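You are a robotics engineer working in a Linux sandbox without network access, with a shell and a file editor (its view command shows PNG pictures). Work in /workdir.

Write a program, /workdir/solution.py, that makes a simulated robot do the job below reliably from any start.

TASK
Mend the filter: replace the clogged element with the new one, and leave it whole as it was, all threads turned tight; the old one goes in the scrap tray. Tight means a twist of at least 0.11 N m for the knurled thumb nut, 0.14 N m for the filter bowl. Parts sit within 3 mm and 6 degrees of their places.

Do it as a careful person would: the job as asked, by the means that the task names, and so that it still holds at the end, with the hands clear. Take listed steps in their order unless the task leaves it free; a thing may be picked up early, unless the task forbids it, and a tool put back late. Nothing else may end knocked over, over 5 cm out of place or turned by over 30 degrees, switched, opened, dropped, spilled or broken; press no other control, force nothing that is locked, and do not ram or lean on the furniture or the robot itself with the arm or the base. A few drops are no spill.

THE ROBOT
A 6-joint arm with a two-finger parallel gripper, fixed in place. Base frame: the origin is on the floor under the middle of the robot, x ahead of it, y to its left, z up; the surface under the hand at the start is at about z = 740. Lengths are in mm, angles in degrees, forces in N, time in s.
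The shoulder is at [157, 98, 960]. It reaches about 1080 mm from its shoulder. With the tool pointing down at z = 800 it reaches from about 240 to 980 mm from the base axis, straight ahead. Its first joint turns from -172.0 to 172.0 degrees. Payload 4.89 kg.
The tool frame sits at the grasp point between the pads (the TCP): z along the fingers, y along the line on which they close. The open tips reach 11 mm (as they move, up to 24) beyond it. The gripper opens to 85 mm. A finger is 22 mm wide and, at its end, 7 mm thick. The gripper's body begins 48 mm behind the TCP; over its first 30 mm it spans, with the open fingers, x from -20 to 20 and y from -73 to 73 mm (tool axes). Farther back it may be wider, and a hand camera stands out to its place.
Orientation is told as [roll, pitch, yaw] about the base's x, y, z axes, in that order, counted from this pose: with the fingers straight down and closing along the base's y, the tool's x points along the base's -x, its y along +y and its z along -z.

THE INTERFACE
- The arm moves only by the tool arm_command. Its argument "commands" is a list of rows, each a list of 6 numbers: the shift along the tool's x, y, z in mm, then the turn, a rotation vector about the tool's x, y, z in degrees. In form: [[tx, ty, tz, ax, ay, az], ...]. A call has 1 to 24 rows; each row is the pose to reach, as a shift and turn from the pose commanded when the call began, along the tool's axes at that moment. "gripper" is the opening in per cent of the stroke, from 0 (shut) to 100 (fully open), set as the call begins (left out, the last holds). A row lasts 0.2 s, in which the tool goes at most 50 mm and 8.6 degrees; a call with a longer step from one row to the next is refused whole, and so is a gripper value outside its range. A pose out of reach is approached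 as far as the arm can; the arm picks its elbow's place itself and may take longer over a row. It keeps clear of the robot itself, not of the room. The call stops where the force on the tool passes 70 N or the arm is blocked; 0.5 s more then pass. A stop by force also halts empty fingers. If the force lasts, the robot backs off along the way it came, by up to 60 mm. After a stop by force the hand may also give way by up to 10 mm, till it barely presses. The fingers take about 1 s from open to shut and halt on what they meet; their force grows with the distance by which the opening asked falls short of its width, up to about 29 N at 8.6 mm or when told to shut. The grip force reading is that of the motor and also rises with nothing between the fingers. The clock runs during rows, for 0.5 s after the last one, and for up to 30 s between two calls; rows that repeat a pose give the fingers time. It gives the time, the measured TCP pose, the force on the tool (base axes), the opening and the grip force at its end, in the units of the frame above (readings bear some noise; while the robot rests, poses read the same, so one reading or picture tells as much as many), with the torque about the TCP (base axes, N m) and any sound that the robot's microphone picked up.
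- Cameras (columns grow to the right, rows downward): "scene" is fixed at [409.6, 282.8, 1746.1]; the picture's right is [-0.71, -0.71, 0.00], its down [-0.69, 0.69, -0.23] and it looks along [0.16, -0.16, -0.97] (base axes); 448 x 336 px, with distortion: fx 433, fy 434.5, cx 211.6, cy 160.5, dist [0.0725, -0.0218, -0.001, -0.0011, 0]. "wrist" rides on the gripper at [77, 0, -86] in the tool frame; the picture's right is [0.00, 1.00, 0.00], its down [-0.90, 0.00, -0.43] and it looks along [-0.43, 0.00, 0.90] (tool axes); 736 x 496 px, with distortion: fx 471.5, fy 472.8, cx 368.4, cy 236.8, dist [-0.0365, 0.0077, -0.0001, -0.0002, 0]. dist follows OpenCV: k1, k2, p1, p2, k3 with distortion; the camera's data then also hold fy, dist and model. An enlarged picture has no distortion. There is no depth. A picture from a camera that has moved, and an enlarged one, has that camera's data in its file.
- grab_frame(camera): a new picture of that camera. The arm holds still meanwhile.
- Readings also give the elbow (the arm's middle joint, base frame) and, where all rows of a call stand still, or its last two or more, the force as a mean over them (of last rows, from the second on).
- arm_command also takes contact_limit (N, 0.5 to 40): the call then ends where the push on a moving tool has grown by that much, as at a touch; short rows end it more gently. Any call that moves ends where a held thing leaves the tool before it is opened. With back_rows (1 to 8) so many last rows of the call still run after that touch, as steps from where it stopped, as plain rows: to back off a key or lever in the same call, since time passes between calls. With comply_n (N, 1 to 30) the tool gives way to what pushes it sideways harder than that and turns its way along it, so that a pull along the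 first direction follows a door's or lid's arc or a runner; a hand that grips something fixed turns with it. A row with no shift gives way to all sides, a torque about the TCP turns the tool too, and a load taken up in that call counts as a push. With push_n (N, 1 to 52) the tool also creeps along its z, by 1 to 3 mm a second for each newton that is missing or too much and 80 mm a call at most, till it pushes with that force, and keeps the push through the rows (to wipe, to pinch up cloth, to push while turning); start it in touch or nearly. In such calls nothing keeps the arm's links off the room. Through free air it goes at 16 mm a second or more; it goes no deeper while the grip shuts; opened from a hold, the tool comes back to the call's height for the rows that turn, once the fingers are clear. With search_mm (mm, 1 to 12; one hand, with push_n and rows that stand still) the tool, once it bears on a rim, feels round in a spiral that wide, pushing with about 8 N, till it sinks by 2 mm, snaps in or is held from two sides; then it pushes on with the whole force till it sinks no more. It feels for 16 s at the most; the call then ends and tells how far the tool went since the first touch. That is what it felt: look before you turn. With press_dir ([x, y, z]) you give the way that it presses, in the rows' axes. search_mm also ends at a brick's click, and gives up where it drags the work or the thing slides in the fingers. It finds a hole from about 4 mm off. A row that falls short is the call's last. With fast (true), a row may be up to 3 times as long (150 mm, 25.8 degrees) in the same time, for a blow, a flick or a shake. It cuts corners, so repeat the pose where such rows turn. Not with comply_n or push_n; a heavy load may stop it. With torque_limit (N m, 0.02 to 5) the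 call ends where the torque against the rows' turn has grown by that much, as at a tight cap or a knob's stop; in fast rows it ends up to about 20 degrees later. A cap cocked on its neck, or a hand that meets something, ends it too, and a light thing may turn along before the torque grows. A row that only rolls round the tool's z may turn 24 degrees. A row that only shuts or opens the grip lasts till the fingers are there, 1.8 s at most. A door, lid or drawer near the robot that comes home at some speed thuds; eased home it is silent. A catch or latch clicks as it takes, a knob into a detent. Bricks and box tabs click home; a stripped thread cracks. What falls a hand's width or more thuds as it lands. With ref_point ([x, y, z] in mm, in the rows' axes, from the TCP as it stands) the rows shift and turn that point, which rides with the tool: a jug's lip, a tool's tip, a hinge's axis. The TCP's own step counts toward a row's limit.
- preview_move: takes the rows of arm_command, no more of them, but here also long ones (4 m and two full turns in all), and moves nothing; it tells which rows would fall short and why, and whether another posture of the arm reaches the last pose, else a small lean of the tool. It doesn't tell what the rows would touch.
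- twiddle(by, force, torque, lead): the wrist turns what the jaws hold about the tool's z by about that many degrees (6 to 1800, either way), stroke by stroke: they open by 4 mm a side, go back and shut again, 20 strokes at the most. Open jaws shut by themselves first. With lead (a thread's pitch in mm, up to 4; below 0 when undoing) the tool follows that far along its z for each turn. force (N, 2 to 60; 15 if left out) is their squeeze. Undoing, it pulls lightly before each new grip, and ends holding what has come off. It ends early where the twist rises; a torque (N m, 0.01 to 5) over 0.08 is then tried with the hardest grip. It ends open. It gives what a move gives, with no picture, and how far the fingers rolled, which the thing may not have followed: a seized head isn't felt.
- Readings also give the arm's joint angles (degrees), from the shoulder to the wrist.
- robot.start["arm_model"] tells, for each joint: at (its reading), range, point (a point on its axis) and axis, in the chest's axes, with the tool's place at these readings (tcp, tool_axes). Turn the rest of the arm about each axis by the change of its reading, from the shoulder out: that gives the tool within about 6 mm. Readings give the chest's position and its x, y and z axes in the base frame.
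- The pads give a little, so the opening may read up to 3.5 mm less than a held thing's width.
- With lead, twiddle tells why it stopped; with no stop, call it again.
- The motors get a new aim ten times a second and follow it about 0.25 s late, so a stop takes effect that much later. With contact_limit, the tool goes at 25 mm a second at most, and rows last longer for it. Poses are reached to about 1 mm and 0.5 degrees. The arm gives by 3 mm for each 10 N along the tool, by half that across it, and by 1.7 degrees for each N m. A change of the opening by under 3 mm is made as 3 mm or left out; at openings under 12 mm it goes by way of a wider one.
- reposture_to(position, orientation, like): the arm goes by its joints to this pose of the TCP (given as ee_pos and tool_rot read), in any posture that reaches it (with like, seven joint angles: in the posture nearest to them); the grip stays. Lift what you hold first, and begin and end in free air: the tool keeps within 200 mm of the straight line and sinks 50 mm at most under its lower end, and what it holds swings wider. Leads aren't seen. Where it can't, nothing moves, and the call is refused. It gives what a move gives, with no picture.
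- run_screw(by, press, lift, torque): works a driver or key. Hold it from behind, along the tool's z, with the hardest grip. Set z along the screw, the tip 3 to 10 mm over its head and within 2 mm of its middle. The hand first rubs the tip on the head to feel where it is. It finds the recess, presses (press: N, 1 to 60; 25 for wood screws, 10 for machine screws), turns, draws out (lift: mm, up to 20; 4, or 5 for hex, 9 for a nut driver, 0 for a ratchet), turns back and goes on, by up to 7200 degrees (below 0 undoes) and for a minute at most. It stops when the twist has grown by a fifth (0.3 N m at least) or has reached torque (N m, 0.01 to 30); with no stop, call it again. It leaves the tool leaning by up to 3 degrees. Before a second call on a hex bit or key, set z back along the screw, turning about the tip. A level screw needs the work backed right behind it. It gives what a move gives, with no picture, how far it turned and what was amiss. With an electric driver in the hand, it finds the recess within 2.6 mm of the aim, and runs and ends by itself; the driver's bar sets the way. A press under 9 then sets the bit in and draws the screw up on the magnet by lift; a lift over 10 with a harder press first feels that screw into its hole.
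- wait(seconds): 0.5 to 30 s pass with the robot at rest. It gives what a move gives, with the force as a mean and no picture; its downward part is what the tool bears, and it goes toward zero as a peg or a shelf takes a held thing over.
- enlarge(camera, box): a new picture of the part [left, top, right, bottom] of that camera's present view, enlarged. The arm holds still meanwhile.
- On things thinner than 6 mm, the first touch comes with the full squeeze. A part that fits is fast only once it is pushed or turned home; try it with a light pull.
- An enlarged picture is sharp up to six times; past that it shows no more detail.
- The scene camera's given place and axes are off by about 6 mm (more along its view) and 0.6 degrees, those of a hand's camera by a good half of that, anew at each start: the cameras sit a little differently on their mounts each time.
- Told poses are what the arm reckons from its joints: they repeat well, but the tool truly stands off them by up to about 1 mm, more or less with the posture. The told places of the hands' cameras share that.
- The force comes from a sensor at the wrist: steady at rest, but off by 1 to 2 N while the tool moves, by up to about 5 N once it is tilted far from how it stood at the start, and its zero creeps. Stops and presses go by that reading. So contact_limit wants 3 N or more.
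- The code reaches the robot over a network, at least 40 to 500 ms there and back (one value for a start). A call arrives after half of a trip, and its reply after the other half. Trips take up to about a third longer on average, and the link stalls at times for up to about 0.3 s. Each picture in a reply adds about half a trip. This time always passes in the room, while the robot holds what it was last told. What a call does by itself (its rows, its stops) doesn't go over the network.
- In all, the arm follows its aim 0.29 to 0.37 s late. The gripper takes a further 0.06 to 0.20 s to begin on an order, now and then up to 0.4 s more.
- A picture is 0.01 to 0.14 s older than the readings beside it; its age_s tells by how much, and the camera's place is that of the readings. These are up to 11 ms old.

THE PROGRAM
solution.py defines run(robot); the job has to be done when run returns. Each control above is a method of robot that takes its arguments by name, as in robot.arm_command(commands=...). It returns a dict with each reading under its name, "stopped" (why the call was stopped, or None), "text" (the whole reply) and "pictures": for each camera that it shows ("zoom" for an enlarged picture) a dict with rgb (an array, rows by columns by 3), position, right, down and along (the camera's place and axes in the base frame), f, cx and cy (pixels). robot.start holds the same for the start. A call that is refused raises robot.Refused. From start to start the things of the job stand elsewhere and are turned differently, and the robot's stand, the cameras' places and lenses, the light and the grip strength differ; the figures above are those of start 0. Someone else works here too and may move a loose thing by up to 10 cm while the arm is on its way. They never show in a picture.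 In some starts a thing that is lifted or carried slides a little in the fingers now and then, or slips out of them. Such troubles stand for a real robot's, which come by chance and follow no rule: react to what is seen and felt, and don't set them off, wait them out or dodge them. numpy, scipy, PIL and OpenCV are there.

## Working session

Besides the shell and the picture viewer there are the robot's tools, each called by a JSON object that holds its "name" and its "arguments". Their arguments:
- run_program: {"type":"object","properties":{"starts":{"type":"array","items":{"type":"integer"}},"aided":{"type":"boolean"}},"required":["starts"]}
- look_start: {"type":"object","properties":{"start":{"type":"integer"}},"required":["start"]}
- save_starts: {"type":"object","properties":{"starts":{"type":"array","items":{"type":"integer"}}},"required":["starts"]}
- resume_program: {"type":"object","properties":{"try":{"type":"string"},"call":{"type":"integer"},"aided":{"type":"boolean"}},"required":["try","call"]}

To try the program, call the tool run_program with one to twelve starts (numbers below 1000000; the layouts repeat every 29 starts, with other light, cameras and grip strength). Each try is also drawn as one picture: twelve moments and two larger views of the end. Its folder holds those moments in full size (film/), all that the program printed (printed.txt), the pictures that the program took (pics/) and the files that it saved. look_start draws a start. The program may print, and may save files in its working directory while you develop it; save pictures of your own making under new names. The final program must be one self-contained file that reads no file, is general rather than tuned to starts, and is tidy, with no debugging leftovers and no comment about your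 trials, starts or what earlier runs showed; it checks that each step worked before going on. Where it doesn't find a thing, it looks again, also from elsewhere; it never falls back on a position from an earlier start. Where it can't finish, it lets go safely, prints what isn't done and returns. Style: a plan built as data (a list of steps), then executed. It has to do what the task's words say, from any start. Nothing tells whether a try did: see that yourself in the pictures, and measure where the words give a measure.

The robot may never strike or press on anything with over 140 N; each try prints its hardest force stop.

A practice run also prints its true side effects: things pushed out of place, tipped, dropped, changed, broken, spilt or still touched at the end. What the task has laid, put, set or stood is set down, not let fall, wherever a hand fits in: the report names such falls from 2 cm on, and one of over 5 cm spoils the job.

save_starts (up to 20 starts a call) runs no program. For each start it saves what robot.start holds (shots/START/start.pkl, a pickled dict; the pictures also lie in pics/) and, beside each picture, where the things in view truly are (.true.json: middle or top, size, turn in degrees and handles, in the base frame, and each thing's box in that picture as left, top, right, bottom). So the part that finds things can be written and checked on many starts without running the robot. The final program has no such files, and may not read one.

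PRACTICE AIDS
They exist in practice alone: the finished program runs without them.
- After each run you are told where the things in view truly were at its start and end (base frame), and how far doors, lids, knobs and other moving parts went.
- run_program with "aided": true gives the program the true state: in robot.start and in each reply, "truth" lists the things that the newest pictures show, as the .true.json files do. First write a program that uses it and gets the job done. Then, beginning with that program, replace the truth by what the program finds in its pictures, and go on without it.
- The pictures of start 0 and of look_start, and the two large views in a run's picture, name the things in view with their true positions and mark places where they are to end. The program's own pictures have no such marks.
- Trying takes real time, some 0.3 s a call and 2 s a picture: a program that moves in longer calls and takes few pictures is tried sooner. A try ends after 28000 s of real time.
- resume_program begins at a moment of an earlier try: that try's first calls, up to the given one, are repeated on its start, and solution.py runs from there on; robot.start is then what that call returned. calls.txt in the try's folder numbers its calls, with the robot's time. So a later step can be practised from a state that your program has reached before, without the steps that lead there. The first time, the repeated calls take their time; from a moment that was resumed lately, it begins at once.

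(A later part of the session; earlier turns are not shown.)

View /workdir/pics/m.png

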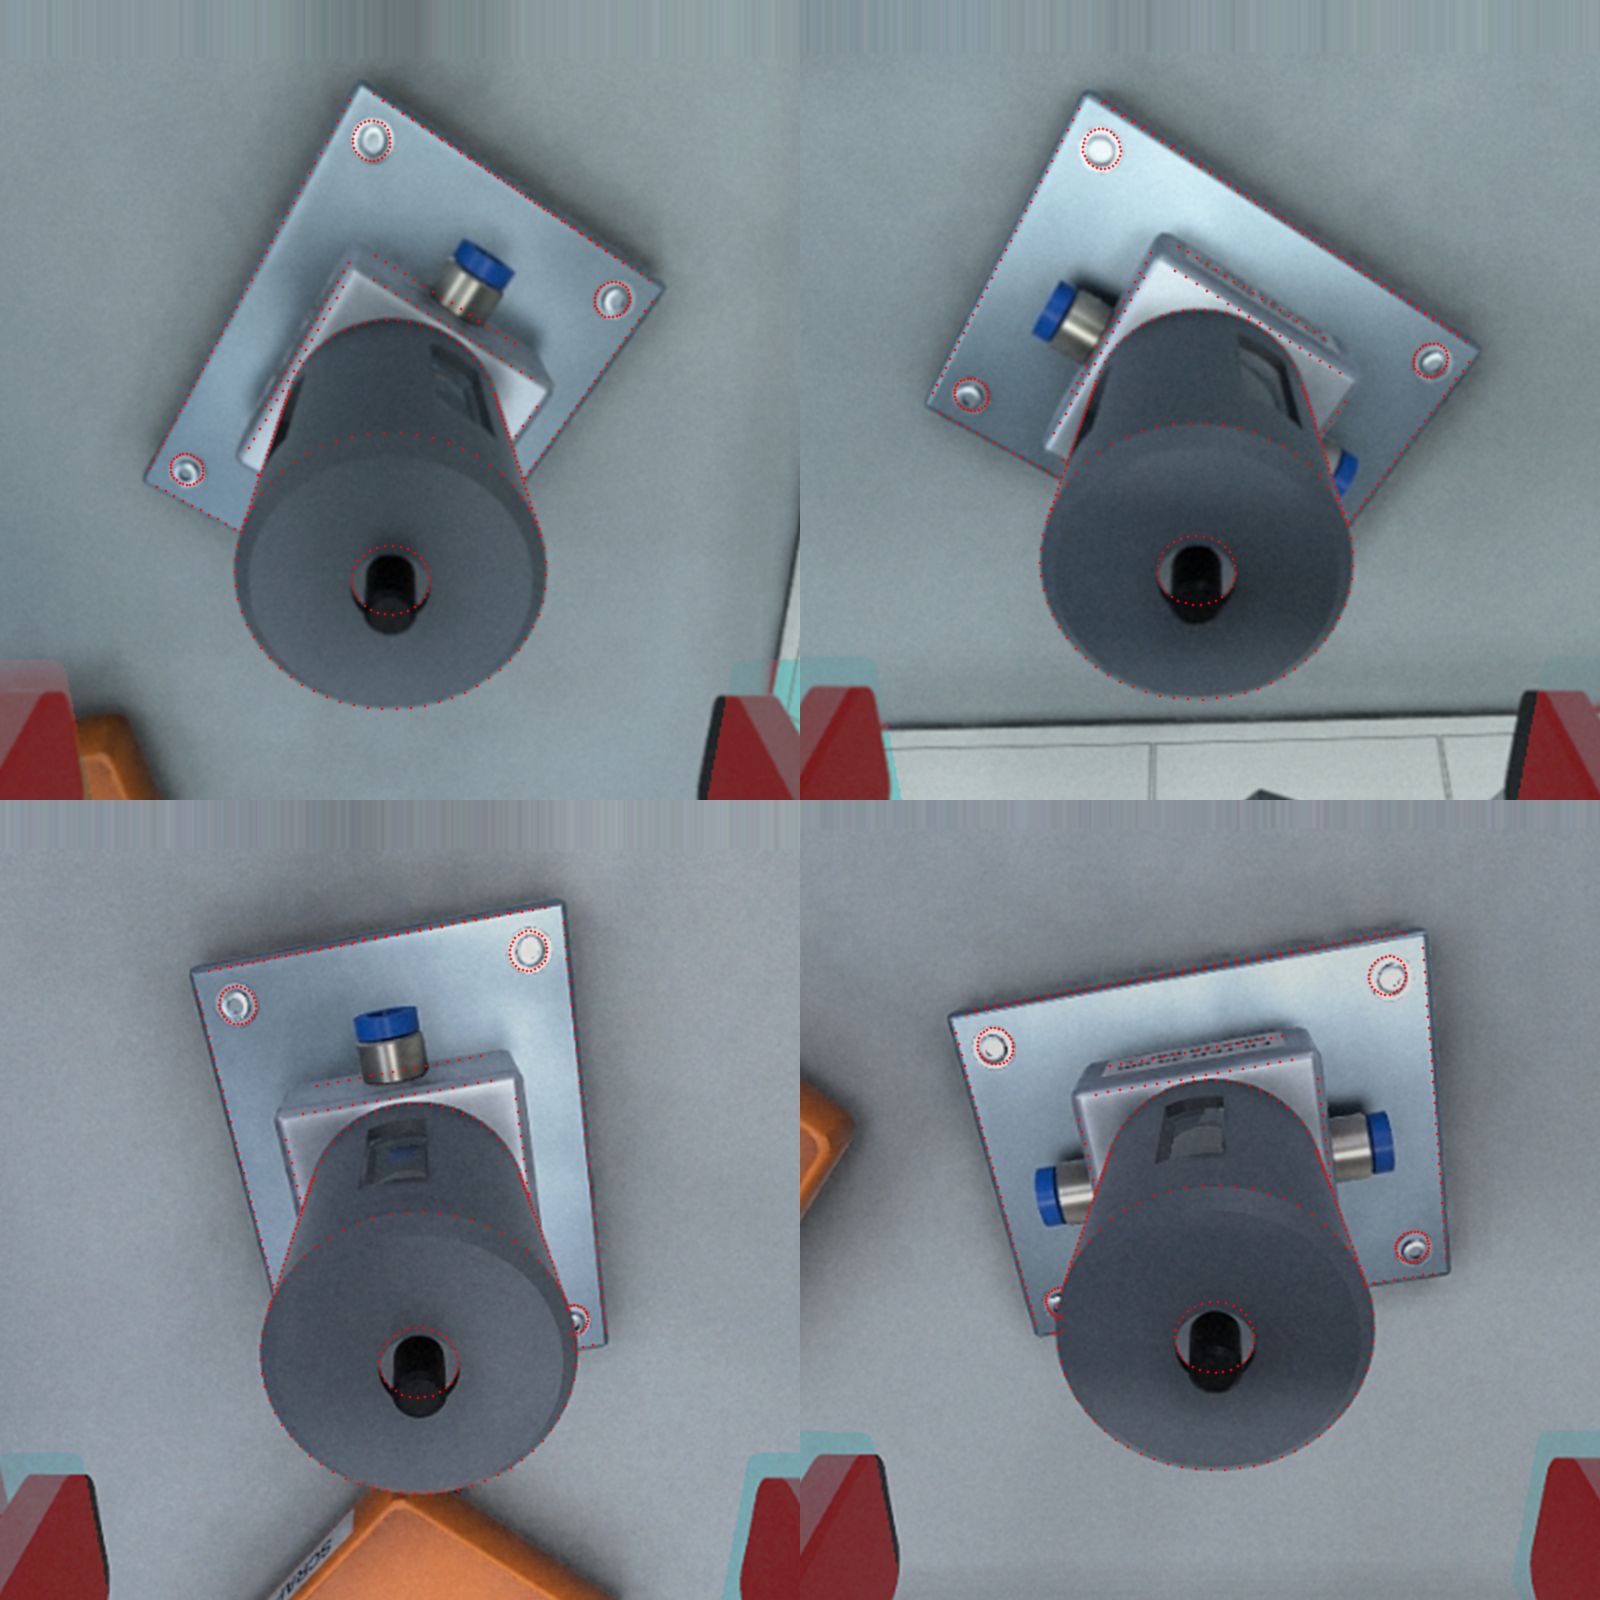

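```bash
cd /workdir; ls; ls dev; wc -l dev/*.py; cat dev/p0_head.py dev/p1_arm.py
```

```text
dev
lay.py
pics
runs
shots
solution.py
start0
base.py
cam.py
data.py
e1.py
lib1.py
mont.py
p0_head.py
p1_arm.py
p2_shapes.py
p3_vision.py
spy.py
t1.py
tv.py
   60 dev/base.py
   24 dev/cam.py
   10 dev/data.py
   22 dev/e1.py
   56 dev/lib1.py
    8 dev/mont.py
   51 dev/p0_head.py
  119 dev/p1_arm.py
  102 dev/p2_shapes.py
  162 dev/p3_vision.py
   30 dev/spy.py
   12 dev/t1.py
   19 dev/tv.py
  675 total
import itertools
from dataclasses import dataclass, field

import cv2
import numpy as np
from scipy.spatial.transform import Rotation

UP = np.array([0.0, 0.0, 1.0])
TOOL_DOWN = np.diag([-1.0, 1.0, -1.0])


class Trouble(Exception):
    """A step did not work out."""


class Slipped(Trouble):
    """The part in the hand is no longer there."""


def turn(axes, degrees):
    return Rotation.from_euler(axes, degrees, degrees=True).as_matrix()


def spin(vector):
    return Rotation.from_rotvec(vector).as_matrix()


def tool_axes(yaw, pitch=0.0):
    """Tool axes for a heading and a lean; a lean below zero lowers the hand camera."""
    return turn("yz", [pitch, yaw]) @ TOOL_DOWN


def at_height(point, z):
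    return np.array([point[0], point[1], z], float)


def flat_distance(a, b):
    return float(np.hypot(a[0] - b[0], a[1] - b[1]))


def heading(vector):
    return float(np.degrees(np.arctan2(vector[1], vector[0])))


def wrap(angle):
    return (angle + 180.0) % 360.0 - 180.0


def unit(vector):
    return vector / np.maximum(np.linalg.norm(vector, axis=-1, keepdims=True), 1e-9)


# ---------------------------------------------------------------- the arm

STROKE = 85.0
GIVE = np.array([0.15, 0.15, 0.3])      # mm per newton, tool axes
MAX_ROWS = 24


def tip_reach(opening):
    """How far the fingertips stand beyond the TCP."""
    return float(np.interp(opening, [0, 22, 28, 36, 46, 56, 70, 85],
                           [23.8, 24.1, 23.7, 23.0, 21.7, 19.8, 16.3, 11.0]))


class Arm:
    """Absolute moves on top of arm_command, which takes steps from the commanded pose."""

    def __init__(self, robot):
        self.robot = robot
        self.reading = robot.start
        self.holding = False
        self.zero = self.raw_force
        self.aim, self.aim_axes = self.position, self.axes

    @property
    def position(self):
        return np.array(self.reading["ee_pos"], float)

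    @property
    def axes(self):
        return turn("xyz", self.reading["tool_rot"]) @ TOOL_DOWN

    @property
    def opening(self):
        return self.reading["gripper_width"]

    @property
    def raw_force(self):
        return np.array(self.reading.get("mean force", self.reading["contact_force"]), float)

    @property
    def force(self):
        return self.raw_force - self.zero

    @property
    def wrist(self):
        return self.reading["joint angles"][-1]

    @property
    def yaw(self):
        """The tool's heading, counted on past half a turn as the wrist joint is."""
        rough = self.reading["joint angles"][0] - self.wrist
        return rough + wrap(heading(self.aim_axes[:, 1]) - 90.0 - rough)

    @property
    def pitch(self):
        along = turn("z", -self.yaw) @ self.aim_axes[:, 2]
        return float(np.degrees(np.arctan2(-along[0], -along[2])))

    def wrist_at(self, point, yaw):
        """About where the wrist joint would stand for this place and heading."""
        swing = wrap(heading(point) - heading(self.position))
        return self.reading["joint angles"][0] + swing - yaw

    def tare(self):
        self.zero = self.raw_force

    def send(self, rows, **options):
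        """Run rows, keep track of the commanded pose, and return why they were stopped."""
        if "opening" in options:
            options["gripper"] = float(np.clip(100.0 * options.pop("opening") / STROKE, 0, 100))
        rows = np.array(rows, float)
        self.reading = self.robot.arm_command(commands=rows.tolist(), **options)
        stopped = self.reading["stopped"]
        aim = self.aim + self.aim_axes @ rows[-1, :3]
        aim_axes = self.aim_axes @ spin(np.radians(rows[-1, 3:]))
        load = self.axes.T @ self.force
        loaded = np.linalg.norm(load) > 1.5 and self.axes[2, 2] < -0.99
        felt = self.position - self.axes @ (GIVE * load) * loaded
        trust = 1.0 if stopped or "push_n" in options or np.linalg.norm(felt - aim) > 3 else 0.5
        self.aim = aim + trust * (felt - aim)
        self.aim_axes = aim_axes @ spin(trust * Rotation.from_matrix(aim_axes.T @ self.axes).as_rotvec())
        if self.holding and (self.opening < self.holding - 6.0 or "left the tool" in (stopped or "")):
            self.holding = False
            raise Slipped("the part left the fingers")
        return stopped

    def move(self, point, yaw=None, pitch=None, step=45.0, rest=0, **options):
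        """Go straight to a pose, in rows of at most `step` mm. True if something stopped it."""
        goal = np.array([*point, self.yaw if yaw is None else yaw, self.pitch if pitch is None else pitch])
        while True:
            start = np.array([*self.aim, self.yaw, self.pitch])
            way = goal - start
            count = int(np.ceil(max(np.linalg.norm(way[:3]) / step, np.linalg.norm(way[3:]) / 7.8, 1)))
            rows = []
            for k in range(1, min(count, MAX_ROWS - rest) + 1):
                pose = start + way * k / count
                twist = Rotation.from_matrix(self.aim_axes.T @ tool_axes(*pose[3:])).as_rotvec(degrees=True)
                rows.append([*self.aim_axes.T @ (pose[:3] - self.aim), *twist])
            last = len(rows) == count
            stopped = self.send(rows + rows[-1:] * rest * last, **options)
            if stopped or last:
                return bool(stopped)

    def to_height(self, z, **options):
        return self.move(at_height(self.aim, z), **options)

    def grip(self, opening):
        self.send([[0] * 6], opening=opening)

    def roll(self, degrees, rise=0.0, step=23.0, **options):
        """Turn about the tool's axis (above zero: anticlockwise from above) while rising."""
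        count = int(np.ceil(max(abs(degrees) / step, 1)))
        rows = [[0, 0, -rise * k / count, 0, 0, -degrees * k / count] for k in range(1, count + 1)]
        return bool(self.send([[0] * 6] * ("opening" in options) + rows, **options))

    def picture(self, camera="wrist"):
        return self.robot.grab_frame(camera=camera)["pictures"][camera]
```

```bash
cd /workdir; cat dev/p2_shapes.py dev/p3_vision.py
```

```text
# ---------------------------------------------------------------- the things

@dataclass
class Pose:
    origin: np.ndarray
    axes: np.ndarray = field(default_factory=lambda: np.eye(3))

    def __call__(self, points):
        return self.origin + np.asarray(points, float) @ self.axes.T

    def local(self, points):
        return (np.asarray(points, float) - self.origin) @ self.axes

    @property
    def axis(self):
        return self.axes[:, 2]

    @property
    def tilt(self):
        return float(np.degrees(np.arccos(np.clip(self.axes[2, 2], -1, 1))))


def circle(radius, z, centre=(0.0, 0.0)):
    angle = np.linspace(0, 2 * np.pi, int(20 + 1.6 * radius), endpoint=False)
    cos, sin = np.cos(angle), np.sin(angle)
    return (np.stack([centre[0] + radius * cos, centre[1] + radius * sin, 0 * angle + z], 1),
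            np.stack([-sin, cos, 0 * angle], 1))


def line(a, b, spacing):
    a, b = np.array(a, float), np.array(b, float)
    count = max(3, int(np.linalg.norm(b - a) / spacing))
    return a + np.outer((np.arange(count) + 0.5) / count, b - a), np.tile(unit(b - a), (count, 1))


@dataclass
class Tube:
    """A cylinder on the z axis; each end may have a round hole."""
    radius: float
    low: float
    high: float
    holes: tuple = (0.0, 0.0)
    clear: bool = False

    def edges(self, eye):
        curves = [circle(self.radius, self.low), circle(self.radius, self.high)]
        for hole, z, side in zip(self.holes, (self.low, self.high), (-1, 1)):
            if hole and side * (eye[2] - z) > 0.15 * np.hypot(eye[0], eye[1]):
                curves.append(circle(hole, z))
        away = np.hypot(eye[0], eye[1])
        if away > 1.2 * self.radius:
            for side in (-1, 1):
                angle = np.arctan2(eye[1], eye[0]) + side * np.arccos(self.radius / away)
                x, y = self.radius * np.cos(angle), self.radius * np.sin(angle)
                curves.append(line((x, y, self.low), (x, y, self.high), 3.0))
        return curves

    def distance(self, points):
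        """Roughly how far points lie outside; below zero inside."""
        return np.maximum(np.hypot(points[..., 0], points[..., 1]) - self.radius,
                          np.maximum(self.low - points[..., 2], points[..., 2] - self.high))


@dataclass
class Block:
    """A box about the z axis, with rounded corners and round marks (x, y, radius) on top."""
    length: float
    width: float
    low: float
    high: float
    corner: float = 3.0
    marks: tuple = ()
    clear: bool = False

    def edges(self, eye):
        x, y, c = self.length / 2, self.width / 2, self.corner
        curves = [circle(radius, self.high, centre) for *centre, radius in self.marks]
        for z, side in itertools.product((self.low, self.high), (-1, 1)):
            curves += [line((c - x, side * y, z), (x - c, side * y, z), 3.0),
                       line((side * x, c - y, z), (side * x, y - c, z), 3.0)]
        return curves

    def distance(self, points):
        beside = np.abs(points[..., :2]) - [self.length / 2, self.width / 2]
        return np.maximum(beside.max(-1), np.maximum(self.low - points[..., 2], points[..., 2] - self.high))


SIGHT_STEPS = np.array([1.0, 2.5, 5, 9, 14, 20, 28, 38, 50, 64, 80, 100, 125])


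def visible_edges(shape, eye, screens=()):
    """Points and tangents of a shape's edges that can be seen from `eye`, all in its own frame."""
    curves = [curve for solid in shape for curve in solid.edges(eye)]
    points, tangents = (np.vstack(column) for column in zip(*curves))
    sight = points[:, None] + SIGHT_STEPS[:, None] * unit(eye - points)[:, None]
    seen = np.ones(len(points), bool)
    for solid in (*shape, *screens):
        if not solid.clear:
            seen &= solid.distance(sight).min(1) > -0.1
    return points[seen], tangents[seen]


# ---------------------------------------------------------------- seeing

def gripper_blocks(opening):
    """The hand as boxes in the tool frame: (lowest corner, highest corner)."""
    tip, half = tip_reach(opening), opening / 2
    blocks = []
    for side in (-1, 1):
        for x, inner, outer, back, front in ((11, half, half + 8, tip - 19, tip),
                                             (11, half, half + 15, tip - 38, tip - 19),
                                             (18, half, half + 27, tip - 52, tip - 38),
                                             (20, 0, min(half + 42, 73), -48, tip - 52)):
            ys = sorted((side * inner, side * outer))
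            blocks.append(((-x, ys[0], min(back, front)), (x, ys[1], max(back, front))))
    return blocks


class View:
    """A picture with its camera; `mount` corrects how the camera sits (3 shifts, 3 turns)."""

    def __init__(self, picture, mount=np.zeros(6), hand=None, opening=STROKE):
        self.told = Pose(np.array(picture["position"], float),
                         np.array([picture["right"], picture["down"], picture["along"]], float).T)
        self.set_mount(mount)
        self.focus = np.array([picture["f"], picture.get("fy", picture["f"])])
        self.centre = np.array([picture["cx"], picture["cy"]])
        self.lens = np.array(picture.get("dist", np.zeros(5)), float)
        self.rgb = cv2.GaussianBlur(picture["rgb"].astype(np.float32), (0, 0), 0.9)
        self.tone = np.sqrt(self.rgb + 8.0)
        dx, dy = (cv2.Sobel(self.tone, cv2.CV_32F, *order, scale=0.125) for order in ((1, 0), (0, 1)))
        self.tensor = np.dstack([(dx * dx).sum(2), (dx * dy).sum(2), (dy * dy).sum(2)])
        self.noise = max(float(np.median(self.tensor[..., 0] + self.tensor[..., 2])), 4e-4)
        self.free = np.ones(self.rgb.shape[:2], np.uint8)
        if hand is not None:
            for low, high in gripper_blocks(opening):
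                self.hide(hand(list(itertools.product(*zip(low, high)))))

    def set_mount(self, mount):
        self.camera = Pose(self.told(mount[:3]), self.told.axes @ spin(mount[3:]))

    def hide(self, corners):
        hull = cv2.convexHull(self.pixels(corners).round().astype(np.int32))
        cv2.fillConvexPoly(self.free, hull, 0)
        cv2.polylines(self.free, [hull], True, 0, 9)

    def pixels(self, points):
        local = self.camera.local(points)
        flat = np.clip(local[..., :2] / np.maximum(local[..., 2:], 1.0), -1.5, 1.5)
        x, y = flat[..., 0], flat[..., 1]
        k1, k2, p1, p2, k3 = self.lens
        r = x * x + y * y
        scale = 1 + r * (k1 + r * (k2 + r * k3))
        bent = np.stack([x * scale + 2 * p1 * x * y + p2 * (r + 2 * x * x),
                         y * scale + p1 * (r + 2 * y * y) + 2 * p2 * x * y], -1)
        return bent * self.focus + self.centre

    def along_sight(self, point, z):
        """Where the line of sight through a point meets the height z."""
        ray = point - self.camera.origin
        return self.camera.origin + ray * (z - self.camera.origin[2]) / ray[2]

    def scale_at(self, point):
        """Pixels per mm."""
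        return self.focus[0] / max(self.camera.local(point)[2], 1.0)

    @staticmethod
    def sample(image, pixels):
        grid = pixels.astype(np.float32).reshape(-1, pixels.shape[-2], 2)
        found = cv2.remap(image, grid, None, cv2.INTER_LINEAR, borderMode=cv2.BORDER_CONSTANT)
        return found.reshape(pixels.shape[:-1] + image.shape[2:])

    def shows(self, points):
        pixels = self.pixels(points)
        inside = ((pixels > 3) & (pixels < np.array(self.free.shape[::-1]) - 4)).all(-1)
        return inside & (self.sample(self.free, pixels) > 0)

    def outline(self, shape, pose, screens=()):
        """Visible edge points, their pixels and normals there, and the share that is in the picture."""
        points, tangents = visible_edges(shape, pose.local(self.camera.origin), screens)
        points, tangents = pose(points), tangents @ pose.axes.T
        shown = self.shows(points)
        points, tangents = points[shown], tangents[shown]
        pixels = self.pixels(points)
        normals = unit(self.pixels(points + 0.1 * tangents) - pixels)[:, ::-1] * [1, -1]
        return points, pixels, normals, float(shown.mean())

    def edge_support(self, pixels, normals, tensor=None):
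        """From 0 to 1: how clearly an edge runs through each pixel across its normal."""
        xx, xy, yy = np.moveaxis(self.sample(self.tensor if tensor is None else tensor, pixels), -1, 0)
        nx, ny = normals.T
        across = nx * nx * xx + 2 * nx * ny * xy + ny * ny * yy
        return (across / (xx + yy + 4 * self.noise)).clip(0, 1) ** 2

    def nearest_edges(self, pixels, normals, reach):
        """Offset along each normal to the likeliest edge within reach, and its weight."""
        steps = np.arange(-reach - 1.0, reach + 1.01, 0.5)
        tones = self.sample(self.tone, pixels[:, None] + steps[:, None] * normals[:, None])
        energy = ((tones[:, 2:] - tones[:, :-2]) ** 2).sum(2)
        steps = steps[1:-1]
        peaks = (energy[:, 1:-1] >= energy[:, :-2]) & (energy[:, 1:-1] > energy[:, 2:])
        merit = peaks * energy[:, 1:-1] ** 0.25 * np.exp(-0.7 * (steps[1:-1] / reach) ** 2)
        best = merit.argmax(1) + 1
        before, peak, after = (np.sqrt(energy[np.arange(len(best)), best + k]) for k in (-1, 0, 1))
        nudge = 0.25 * (before - after) / np.minimum(before - 2 * peak + after, -1e-9)
        weight = peaks.any(1) * peak ** 2 / (peak ** 2 + 8 * self.noise)
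        return steps[best] + nudge.clip(-0.5, 0.5), weight

    def match(self, shape, pose, screens=()):
        """From 0 to 1: how well the shape's edges show in the picture."""
        _, pixels, normals, share = self.outline(shape, pose, screens)
        if share < 0.4:
            return 0.0
        return float(self.edge_support(pixels, normals).mean()) * min(1.0, share / 0.7)

    def plan(self, centre, half, spacing):
        """A level grid of points about `centre`."""
        steps = np.arange(-half, half + spacing / 2, spacing)
        return centre + np.stack(np.broadcast_arrays(steps[:, None], steps, 0.0), -1)


def fit(shape, start, views, spread, reaches=(7, 4, 2.5, 2), screens=(), mount=None):
    """Move a shape till its edges lie on those of the pictures.

    `spread` tells how far it may be from `start`: mm along and degrees about the base axes.
    If `mount` is given, the camera's mounting is fitted too, in place.
    """
    spread = np.r_[spread[:3], np.radians(spread[3:]), MOUNT_SPREAD * (mount is not None)]
    stiffness = np.diag(1 / np.maximum(spread, 1e-6) ** 2)
    pose = start
    for reach in reaches:
        rows, gaps, weights = [], [], []
        for view in views:
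            points, pixels, normals, _ = view.outline(shape, pose, screens)
            if len(points) < 8:
                continue
            gap, weight = view.nearest_edges(pixels, normals, reach)
            pull = np.stack([((view.pixels(points + 0.1 * axis) - pixels) * normals).sum(1) * 10
                             for axis in np.eye(3)], 1)
            seen_from = view.camera.axes
            rows.append(np.hstack([pull, np.cross(points - pose.origin, pull), -pull @ seen_from,
                                   -np.cross(points - view.camera.origin, pull) @ seen_from]))
            gaps.append(gap)
            weights.append(weight)
        if not rows:
            break
        rows, gaps, weights = np.vstack(rows), np.concatenate(gaps), np.concatenate(weights)
        moved = np.r_[pose.origin - start.origin, Rotation.from_matrix(pose.axes @ start.axes.T).as_rotvec(),
                      np.zeros(6) if mount is None else mount]
        change = np.zeros(12)
        for tolerance in (reach, reach / 2, reach / 3, reach / 4):
            trusted = rows.T * (0.5 * weights / (1 + ((gaps - rows @ change) / tolerance) ** 2) ** 2)
            change = np.linalg.solve(trusted @ rows + stiffness, trusted @ gaps - stiffness @ moved)
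        pose = Pose(pose.origin + change[:3], spin(change[3:6]) @ pose.axes)
        if mount is not None:
            mount += change[6:]
            for view in views:
                view.set_mount(mount)
    return pose


MOUNT_SPREAD = np.array([3.0, 3.0, 3.0, 0.006, 0.006, 0.006])
```

```bash
cd /workdir; cat dev/spy.py dev/data.py dev/tv.py dev/t1.py; cat solution.py | tail -80; ls runs
```

```text
# ---- development wrapper: logs calls, keeps pictures with truth
import pickle as _pk, time as _time, traceback as _tb
class Spy:
    SKIP=('clock','ee_pos','tool_rot','contact_force','torque','gripper_width','grip_force','joint angles','elbow','chest position','chest axes',"joints allow a turn about the tool's z of",'mean force')
    def __init__(s, robot):
        s.r = robot; s.start = robot.start; s.Refused = robot.Refused; s.last = robot.start; s.n = 0; s.tag = ''
        s.f = open('log.txt', 'w'); s.T = {}; s.note(robot.start)
    def say(s, *a): print(*a, file=s.f, flush=True)
    def note(s, r):
        for t in r.get('truth') or []:
            if 'centre' not in t or 'yaw' not in t or 'mailer' in t['name']: continue
            o = s.T.get(t['name'])
            if o is None or np.abs(np.subtract(o['centre'], t['centre'])).max() > 0.5 or o['tilt'] != t['tilt']:
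                s.say('      TRUE', t['name'], *[int(v) for v in t['centre']], 'yaw', int(t['yaw']), 'tilt', t['tilt'])
            s.T[t['name']] = t
    def __getattr__(s, name):
        def call(**k):
            r = getattr(s.r, name)(**k); s.n += 1
            if 'ee_pos' in r:
                s.last = r
                s.say(s.n, f"t{r['clock']:.0f}", *r['ee_pos'], 'r', *r['tool_rot'], 'F', *np.round(r.get('mean force', r['contact_force']), 1), 'T', r['torque'][2], 'w', r['gripper_width'],
                      *[l.split('; the commanded')[0].replace('the force on the tool changed by as much as was asked', 'touch') for l in r['text'].split('\n') if l.split(':')[0] not in s.SKIP])
            for cam, pic in r['pictures'].items():
                pic = dict(pic); pic['png'] = cv2.imencode('.png', pic.pop('rgb'))[1]
                _pk.dump(dict(pic=pic, tag=s.tag, p=s.last['ee_pos'], rot=s.last['tool_rot'], w=s.last['gripper_width'], truth=r.get('truth'), T=dict(s.T)), open(f'snap_{s.n:03d}_{s.tag or cam}.pkl', 'wb'))
                s.say(s.n, 'PIC', cam, s.tag)
            s.note(r)
            return r
        return call
import pickle, glob, cv2, numpy as np
from PIL import Image
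def snap(path):
    d = pickle.load(open(path, 'rb')); d['pic']['rgb'] = cv2.imdecode(d['pic']['png'], 1); d['path'] = path; return d
def sheet(ims, cols, out='/workdir/pics/m.png', width=1600):
    h = max(i.shape[0] for i in ims); w = max(i.shape[1] for i in ims)
    W = np.zeros((h * ((len(ims) + cols - 1) // cols), w * cols, 3), np.uint8)
    for k, i in enumerate(ims): W[(k // cols) * h:(k // cols) * h + i.shape[0], (k % cols) * w:(k % cols) * w + i.shape[1]] = i
    if W.shape[1] > width: W = cv2.resize(W, None, fx=width / W.shape[1], fy=width / W.shape[1], interpolation=cv2.INTER_AREA)
    Image.fromarray(W).save(out)
import sys, glob, pickle
src=''.join(open(f'/workdir/dev/{n}').read() for n in sorted(__import__('os').listdir('/workdir/dev')) if n.startswith('p') and n[1].isdigit())
exec(src)
from data import snap, sheet
def view_of(d, mount=np.zeros(6)):
    hand=Pose(np.array(d['p'],float), turn('xyz', d['rot'])@TOOL_DOWN)
    v=View(d['pic'], mount, hand, d['w']); v.d=d; v.hand=hand; return v
def draw(v, items, crop=None, zoom=2, mask=False):
    im=v.d['pic']['rgb'].astype(np.float32); im=(im*min(2.0,200/np.percentile(im,98))).clip(0,255).astype(np.uint8)
    if mask: im[v.free==0,0]=120
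    im=cv2.resize(im,None,fx=zoom,fy=zoom,interpolation=cv2.INTER_CUBIC)
    allp=[]
    for it in items:
        _,px,_,_=v.outline(*it); allp.append(px)
        for p in (px+.5)*zoom-.5: cv2.circle(im,(int(round(p[0])),int(round(p[1]))),0 if zoom<2 else 1,(255,0,0),-1)
    if crop:
        c=((np.vstack(allp).min(0)+np.vstack(allp).max(0))/2*zoom).astype(int) if len(np.vstack(allp)) else np.array([368,248])*zoom
        im=cv2.getRectSubPix(im,(crop,crop),(float(c[0]),float(c[1])))
    return im
from tv import *
HEAD=(Block(130,100,0,10,3,((55,40,5),(-55,40,5),(55,-40,5),(-55,-40,5))),Block(60,58,10,46,4))
G=(Tube(28,46,130,(0,7)),)
ims=[]
for r in sorted(glob.glob('../runs/01[45]*')):
    ds=[snap(f) for f in sorted(glob.glob(r+'/snap*filter*'))]
    t=ds[0]['T']['filter head']; vs=[view_of(d) for d in ds]
    p0=Pose(at_height(t['centre'],740),turn('z',t['yaw'])); m=np.zeros(6)
    p=fit(HEAD+G,p0,vs,[5,5,0,0,0,5],(14,10,7,4,2.5,2,2),mount=m)
    print(r[-8:],np.round(p.origin-p0.origin,2),round(heading(p.axes[:,0])-t['yaw'],1),np.round(m[:3],1),np.round(np.degrees(m[3:]),2),[round(v.match(HEAD+G,p),2) for v in vs], round(vs[0].noise,5))
    if len(ims)<4: ims+=[draw(v,[(HEAD+G,p)],800,2,True) for v in vs[1::2]]
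sheet(ims,2)
            start = np.array([*self.aim, self.yaw, self.pitch])
            way = goal - start
            count = int(np.ceil(max(np.linalg.norm(way[:3]) / step, np.linalg.norm(way[3:]) / 7.8, 1)))
            rows = []
            for k in range(1, min(count, MAX_ROWS - rest) + 1):
                pose = start + way * k / count
                twist = Rotation.from_matrix(self.aim_axes.T @ tool_axes(*pose[3:])).as_rotvec(degrees=True)
                rows.append([*self.aim_axes.T @ (pose[:3] - self.aim), *twist])
            last = len(rows) == count
            stopped = self.send(rows + rows[-1:] * rest * last, **options)
            if stopped or last:
                return bool(stopped)

    def to_height(self, z, **options):
        return self.move(at_height(self.aim, z), **options)

    def grip(self, opening):
        self.send([[0] * 6], opening=opening)

    def roll(self, degrees, rise=0.0, step=23.0, **options):
        """Turn about the tool's axis (above zero: anticlockwise from above) while rising."""
        count = int(np.ceil(max(abs(degrees) / step, 1)))
        rows = [[0, 0, -rise * k / count, 0, 0, -degrees * k / count] for k in range(1, count + 1)]
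        return bool(self.send([[0] * 6] * ("opening" in options) + rows, **options))

    def picture(self, camera="wrist"):
        return self.robot.grab_frame(camera=camera)["pictures"][camera]


# ---- development wrapper: logs calls, keeps pictures with truth
import pickle as _pk, time as _time, traceback as _tb
class Spy:
    SKIP=('clock','ee_pos','tool_rot','contact_force','torque','gripper_width','grip_force','joint angles','elbow','chest position','chest axes',"joints allow a turn about the tool's z of",'mean force')
    def __init__(s, robot):
        s.r = robot; s.start = robot.start; s.Refused = robot.Refused; s.last = robot.start; s.n = 0; s.tag = ''
        s.f = open('log.txt', 'w'); s.T = {}; s.note(robot.start)
    def say(s, *a): print(*a, file=s.f, flush=True)
    def note(s, r):
        for t in r.get('truth') or []:
            if 'centre' not in t: continue
            o = s.T.get(t['name'])
            if o is None or np.abs(np.subtract(o['centre'], t['centre'])).max() > 0.5 or o['tilt'] != t['tilt']:
                s.say('      TRUE', t['name'], *[int(v) for v in t['centre']], 'yaw', int(t['yaw']), 'tilt', t['tilt'])
            s.T[t['name']] = t
    def __getattr__(s, name):
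        def call(**k):
            r = getattr(s.r, name)(**k); s.n += 1
            if 'ee_pos' in r:
                s.last = r
                s.say(s.n, f"t{r['clock']:.0f}", *r['ee_pos'], 'r', *r['tool_rot'], 'F', *np.round(r.get('mean force', r['contact_force']), 1), 'T', r['torque'][2], 'w', r['gripper_width'],
                      *[l.split('; the commanded')[0].replace('the force on the tool changed by as much as was asked', 'touch') for l in r['text'].split('\n') if l.split(':')[0] not in s.SKIP])
            for cam, pic in r['pictures'].items():
                pic = dict(pic); pic['png'] = cv2.imencode('.png', pic.pop('rgb'))[1]
                _pk.dump(dict(pic=pic, tag=s.tag, p=s.last['ee_pos'], rot=s.last['tool_rot'], w=s.last['gripper_width'], truth=r.get('truth'), T=dict(s.T)), open(f'snap_{s.n:03d}_{s.tag or cam}.pkl', 'wb'))
                s.say(s.n, 'PIC', cam, s.tag)
            s.note(r)
            return r
        return call
def run(robot):
    s = Spy(robot); a = Arm(s); T = s.T
    def snap(tag, cam='wrist'):
        s.tag = tag; return a.picture(cam)
    a.to_height(1130)
    blob = None
    for y in (30, 400):
        a.move([640, y, 1130], 0, 5, rest=1); p = snap('survey')
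    im = p['rgb'].astype(float) + 3
    v, u = np.nonzero((im[..., 0] / im[..., 1] < 0.66) & (im[..., 2] / im[..., 1] < 1.5) & (im[..., 1] > 40))
    d = np.array(p['along']) + np.array(p['right']) * (np.median(u) - p['cx']) / p['f'] + np.array(p['down']) * (np.median(v) - p['cy']) / p['f']
    B = p['position'] + d * (754 - p['position'][2]) / d[2]
    H = T['filter head']['centre']
    a.move(at_height(H, 1030) + [-30, 0, 0], 0, 0, rest=1); snap('filter')
    for yaw in (-90, 90, 0):
        a.move(at_height(H, 925), yaw, 0, rest=1); snap('filter')
    a.move(at_height(B, 960) + [-25, 0, 0], 0, rest=1); snap('board')
    if 'new element' in T:
        E = T['new element']['centre']
        a.move(at_height(E, 930)); a.to_height(850, rest=1); snap('element'); a.to_height(950)
    a.move(at_height(T['scrap tray']['centre'], 950), rest=1); snap('tray')
    _pk.dump(T, open('T.pkl', 'wb'))
002_start1
004_start0
005_start0
006_start0
007_start0
008_start0
009_start0
010_start0
011_start0
014_start0
015_start1
015_start10
015_start13
015_start14
015_start15
015_start17
015_start21
015_start24
015_start3
015_start4
015_start7
015_start9
```

```bash
cd /workdir; cat dev/base.py dev/lib1.py dev/e1.py dev/cam.py; cat lay.py; ls runs/015_start3 runs/015_start3/pics; ls shots | head -50 | tr '\n' ' '; ls shots/0 shots/0/pics
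```

```text
import numpy as np, cv2, pickle
from scipy.spatial.transform import Rotation as Rot
R0 = np.diag([-1.0, 1.0, -1.0])
def rot_of(rpy): return Rot.from_euler('xyz', rpy, degrees=True).as_matrix() @ R0
def rpy_of(R): return Rot.from_matrix(R @ R0).as_euler('xyz', degrees=True)
def down(yaw=0.0, pitch=0.0):
    return (Rot.from_euler('z', yaw, degrees=True) * Rot.from_euler('y', pitch, degrees=True)).as_matrix() @ R0
VERB=True
SKIP=('clock','ee_pos','tool_rot','contact_force','torque','gripper_width','grip_force','joint angles','elbow','chest position','chest axes',"joints allow a turn about the tool's z of",'mean force')
class Arm:
    def __init__(s, robot):
        s.r = robot; s.last = robot.start; s.n = 0
        s.sync()
    def sync(s, g=1.0):
        f = s.R.T @ np.array(s.last.get('mean force', s.last['contact_force']))
        f = f if np.linalg.norm(f) > 1.5 and s.R[2, 2] < -0.98 else 0 * f
        p = s.p - s.R @ (f * [.15, .15, .3])
        if g == 1.0: s.pc, s.Rc = p, s.R; return
        s.pc = s.pc + g * (p - s.pc)
        s.Rc = s.Rc @ Rot.from_rotvec(g * Rot.from_matrix(s.Rc.T @ s.R).as_rotvec()).as_matrix()
    @property
    def p(s): return np.array(s.last['ee_pos'], float)
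    @property
    def R(s): return rot_of(s.last['tool_rot'])
    def call(s, name, **k):
        r = getattr(s.r, name)(**k)
        s.n += 1
        if 'ee_pos' in r and name not in ('grab_frame','enlarge'):
            s.last = r
            if VERB: print(s.n, *r['ee_pos'], 'y', round(r['tool_rot'][2]), 'F', *np.round(r.get('mean force',r['contact_force']),1), 'T', r['torque'][2], 'w', r['gripper_width'], *[l.split('; the commanded')[0].replace('the force on the tool changed by as much as was asked','touch') for l in r['text'].split('\n') if l.split(':')[0] not in SKIP])
            if name not in ('arm_command','wait') or r['stopped'] or 'push_n' in k or 'comply_n' in k: s.sync()
            else: s.sync(0.5)
        return r
    def move(s, p, R=None, step=45.0, turn=8.0, hold=0, **k):
        p = np.array(p, float)
        R = s.Rc if R is None else R
        while True:
            d = s.Rc.T @ (p - s.pc)
            w = Rot.from_matrix(s.Rc.T @ R).as_rotvec(degrees=True)
            n = max(1, int(np.ceil(max(np.linalg.norm(d) / step, np.linalg.norm(w) / turn))))
            m = min(n, 24 - hold)
            rows = [list(map(float, np.r_[d, w] * (i + 1) / n)) for i in range(m)]
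            if m == n: rows += [rows[-1]] * hold
            s.pc = s.pc + s.Rc @ d * m / n
            s.Rc = s.Rc @ Rot.from_rotvec(w * m / n, degrees=True).as_matrix()
            r = s.call('arm_command', commands=rows, **k)
            if m == n or r['stopped']: return r
    def dz(s, dz, **k): return s.move(s.pc + [0, 0, dz], **k)
    def z(s, z, **k): return s.move([s.pc[0], s.pc[1], z], **k)
    def grip(s, mm, n=1):
        return s.call('arm_command', commands=[[0] * 6] * n, gripper=round(float(np.clip(mm/.85,0,100)),1))
    def pic(s, cam='wrist'): return s.call('grab_frame', camera=cam)
    def truth(s, *names):
        T = {t['name']: t for t in s.last['truth']}
        for n in names: print('   TRUE', n, [ (t['centre'], t['yaw'], t['tilt']) for k,t in T.items() if n in k and 'centre' in t])
        return T
def cam_pose(target, dist, yaw, pitch):
    R = down(yaw, pitch)
    along = R @ np.array([-0.43, 0, 0.903])
    return np.array(target) - dist * along - R @ np.array([77, 0, -86.0]), R
def roll(a, deg, lead=0.0, step=24.0, hold=0, axis=None, **k):
    """deg>0: anticlockwise from above (undo)"""
    n = int(np.ceil(abs(deg) / step))
    d = np.array([0, 0, lead * deg / 360])
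    if axis is not None: d[:2] = axis[:2] - a.pc[:2]
    d = a.Rc.T @ d
    rows = [[*(d * (i + 1) / n), 0, 0, -deg * (i + 1) / n] for i in range(n)]
    rows = ([[0] * 6] if 'gripper' in k else []) + rows + [rows[-1]] * hold
    a.pc = a.pc + a.Rc @ np.array(rows[-1][:3]); a.Rc = a.Rc @ Rot.from_rotvec(rows[-1][3:], degrees=True).as_matrix()
    return a.call('arm_command', commands=[[float(v) for v in r] for r in rows], **k)
def j6(a): return a.last['joint angles'][-1]
def roll_to(a, j, **k):
    d = j6(a) - j
    if abs(d) > 1: return roll(a, d, **k)
def pocket(B, yaw, x, y):
    c, s = np.cos(np.radians(yaw)), np.sin(np.radians(yaw))
    return np.array([B[0] + c * x - s * y, B[1] + s * x + c * y, 0.])
def F(a): return np.array(a.last.get('mean force', a.last['contact_force']))
def unscrew(a, H, z, d, lead, name):
    for i in range(12):
        roll_to(a, 160, gripper=(d + 9) / .85)
        a.move(H + [0, 0, z], down(rpy_of(a.Rc)[2]))
        roll_to(a, -160, lead=lead, gripper=0)
        z += lead * 320 / 360
        r = a.dz(8, contact_limit=4, step=1.5)
        a.truth(name)
        if not r['stopped']: return
        a.z(z)
def screw(a, H, d, lead, name, goal, n=12):
    z = a.p[2]
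    for i in range(n):
        if i == 0: a.z(z - 0.8)
        r = roll_to(a, 160, lead=lead, gripper=0, torque_limit=0.08, step=15 if i else 15)
        z = a.p[2]
        a.truth(name)
        if r['stopped']:
            for k in range(15):
                if a.last['torque'][2] > goal or j6(a) > 168: break
                roll(a, -2.5, lead)
            if a.last['torque'][2] > goal: break
        if i == 0:
            r = a.dz(5, contact_limit=4, step=1.5); a.z(z)
        roll_to(a, -160, gripper=(d + 9) / .85)
        a.move(H + [0, 0, z], down(rpy_of(a.Rc)[2]))
    a.grip(d + 12)
_k=[0]
def snap(a, tag):
    r = a.pic()
    pic = dict(r['pictures']['wrist']); rgb = pic.pop('rgb')
    pic['png'] = cv2.imencode('.png', rgb)[1]
    pickle.dump(dict(pic=pic, tag=tag, p=a.last['ee_pos'], rot=a.last['tool_rot'], w=a.last['gripper_width'], truth=r.get('truth')), open(f'snap_{_k[0]:03d}_{tag}.pkl', 'wb'))
    _k[0] += 1
    return r
def known(T, r):
    for t in r['truth']:
        if 'centre' in t: T[t['name']] = t
def run(robot):
    s = Spy(robot); a = Arm(s); T = s.T
    def snap(tag, cam='wrist'):
        s.tag = tag; return a.picture(cam)
    a.to_height(1130)
    blob = None
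    for y in (30, 400):
        a.move([640, y, 1130], 0, 5, rest=1); p = snap('survey')
    im = p['rgb'].astype(float) + 3
    v, u = np.nonzero((im[..., 0] / im[..., 1] < 0.66) & (im[..., 2] / im[..., 1] < 1.5) & (im[..., 1] > 40))
    d = np.array(p['along']) + np.array(p['right']) * (np.median(u) - p['cx']) / p['f'] + np.array(p['down']) * (np.median(v) - p['cy']) / p['f']
    B = p['position'] + d * (754 - p['position'][2]) / d[2]
    H = T['filter head']['centre']
    a.move(at_height(H, 1030) + [-30, 0, 0], 0, 0, rest=1); snap('filter')
    for yaw in (-90, 90, 0):
        a.move(at_height(H, 925), yaw, 0, rest=1); snap('filter')
    a.move(at_height(B, 960) + [-25, 0, 0], 0, rest=1); snap('board')
    if 'new element' in T:
        E = T['new element']['centre']
        a.move(at_height(E, 930)); a.to_height(850, rest=1); snap('element'); a.to_height(950)
    a.move(at_height(T['scrap tray']['centre'], 950), rest=1); snap('tray')
    _pk.dump(T, open('T.pkl', 'wb'))
import json, numpy as np, cv2
from PIL import Image
def load(path):
    d=json.load(open(path.replace('.png','.json'))); d['rgb']=np.array(Image.open(path).convert('RGB')); return d
def project(c,P):
    P=np.asarray(P,float); M=np.array([c['right'],c['down'],c['along']])
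    q=(P-np.array(c['position']))@M.T
    x,y=q[...,0]/q[...,2],q[...,1]/q[...,2]
    k1,k2,p1,p2,k3=c.get('dist',[0]*5)
    r=x*x+y*y; s=1+k1*r+k2*r*r+k3*r**3
    return np.stack([c['f']*(x*s+2*p1*x*y+p2*(r+2*x*x))+c['cx'], c.get('fy',c['f'])*(y*s+p1*(r+2*y*y)+2*p2*x*y)+c['cy']],-1)
def rect(c,centre,yaw,z,w,h,s):
    a=np.radians(yaw); ex=np.array([np.cos(a),np.sin(a),0]); ey=np.array([-np.sin(a),np.cos(a),0])
    u,v=np.meshgrid((np.arange(int(w*s))+.5)/s-w/2, h/2-(np.arange(int(h*s))+.5)/s)
    P=np.array([centre[0],centre[1],z])+u[...,None]*ex+v[...,None]*ey
    m=project(c,P).astype(np.float32)
    return cv2.remap(c['rgb'],m[...,0],m[...,1],cv2.INTER_CUBIC)
def grid(im,s,step=10):
    im=im.copy(); h,w=im.shape[:2]
    for k in range(-20,21):
        x=int(w/2+k*step*s); y=int(h/2-k*step*s)
        for j in range(-20,21):
            cv2.circle(im,(x,int(h/2-j*step*s)),1,(255,0,0) if k%5==0 and j%5==0 else (255,255,0),-1)
    return im
import json,pickle,glob,numpy as np
for i in range(40):
    try: d=pickle.load(open(f'shots/{i}/start.pkl','rb'))
    except: continue
    T={}
    for c in ('scene','wrist'):
        for t in json.load(open(f'shots/{i}/pics/000_{c}.true.json'))['things']:
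            T[t['name']]=t
    s=f"{i:2d} ee{np.round(d['ee_pos']).astype(int).tolist()} sh{d['chest position'][2]:.0f} "
    for n in ('filter head','new element','scrap tray','filter service board'):
        if n in T:
            t=T[n]; s+=f"| {n.split()[-1]} {[int(v) for v in t.get('centre',t.get('top'))]} y{t['yaw']:.0f} t{t.get('tilt')} "
    s+=str([k for k in T if k not in ('filter head','new element','scrap tray','filter service board','filter bowl','bowl guard')])
    print(s)
runs/015_start3:
T.pkl
calls.txt
film
film.png
log.txt
pics
printed.txt
snap_003_survey.pkl
snap_005_survey.pkl
snap_007_filter.pkl
snap_009_filter.pkl
snap_012_filter.pkl
snap_014_filter.pkl
snap_016_board.pkl
snap_019_element.pkl
snap_022_tray.pkl
solution.py

runs/015_start3/pics:
000_scene.json
000_scene.png
000_wrist.json
000_wrist.png
003_wrist.json
003_wrist.png
006_wrist.json
006_wrist.png
008_wrist.json
008_wrist.png
011_wrist.json
011_wrist.png
015_wrist.json
015_wrist.png
017_wrist.json
017_wrist.png
020_wrist.json
020_wrist.png
024_wrist.json
024_wrist.png
028_wrist.json
028_wrist.png
0 1 10 11 12 13 14 15 16 17 18 19 2 20 21 22 23 24 25 26 27 28 29 3 30 31 32 33 34 35 36 37 38 39 4 5 6 7 8 9 shots/0:
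pics
start.pkl

shots/0/pics:
000_scene.json
000_scene.png
000_scene.true.json
000_wrist.json
000_wrist.png
000_wrist.true.json
```

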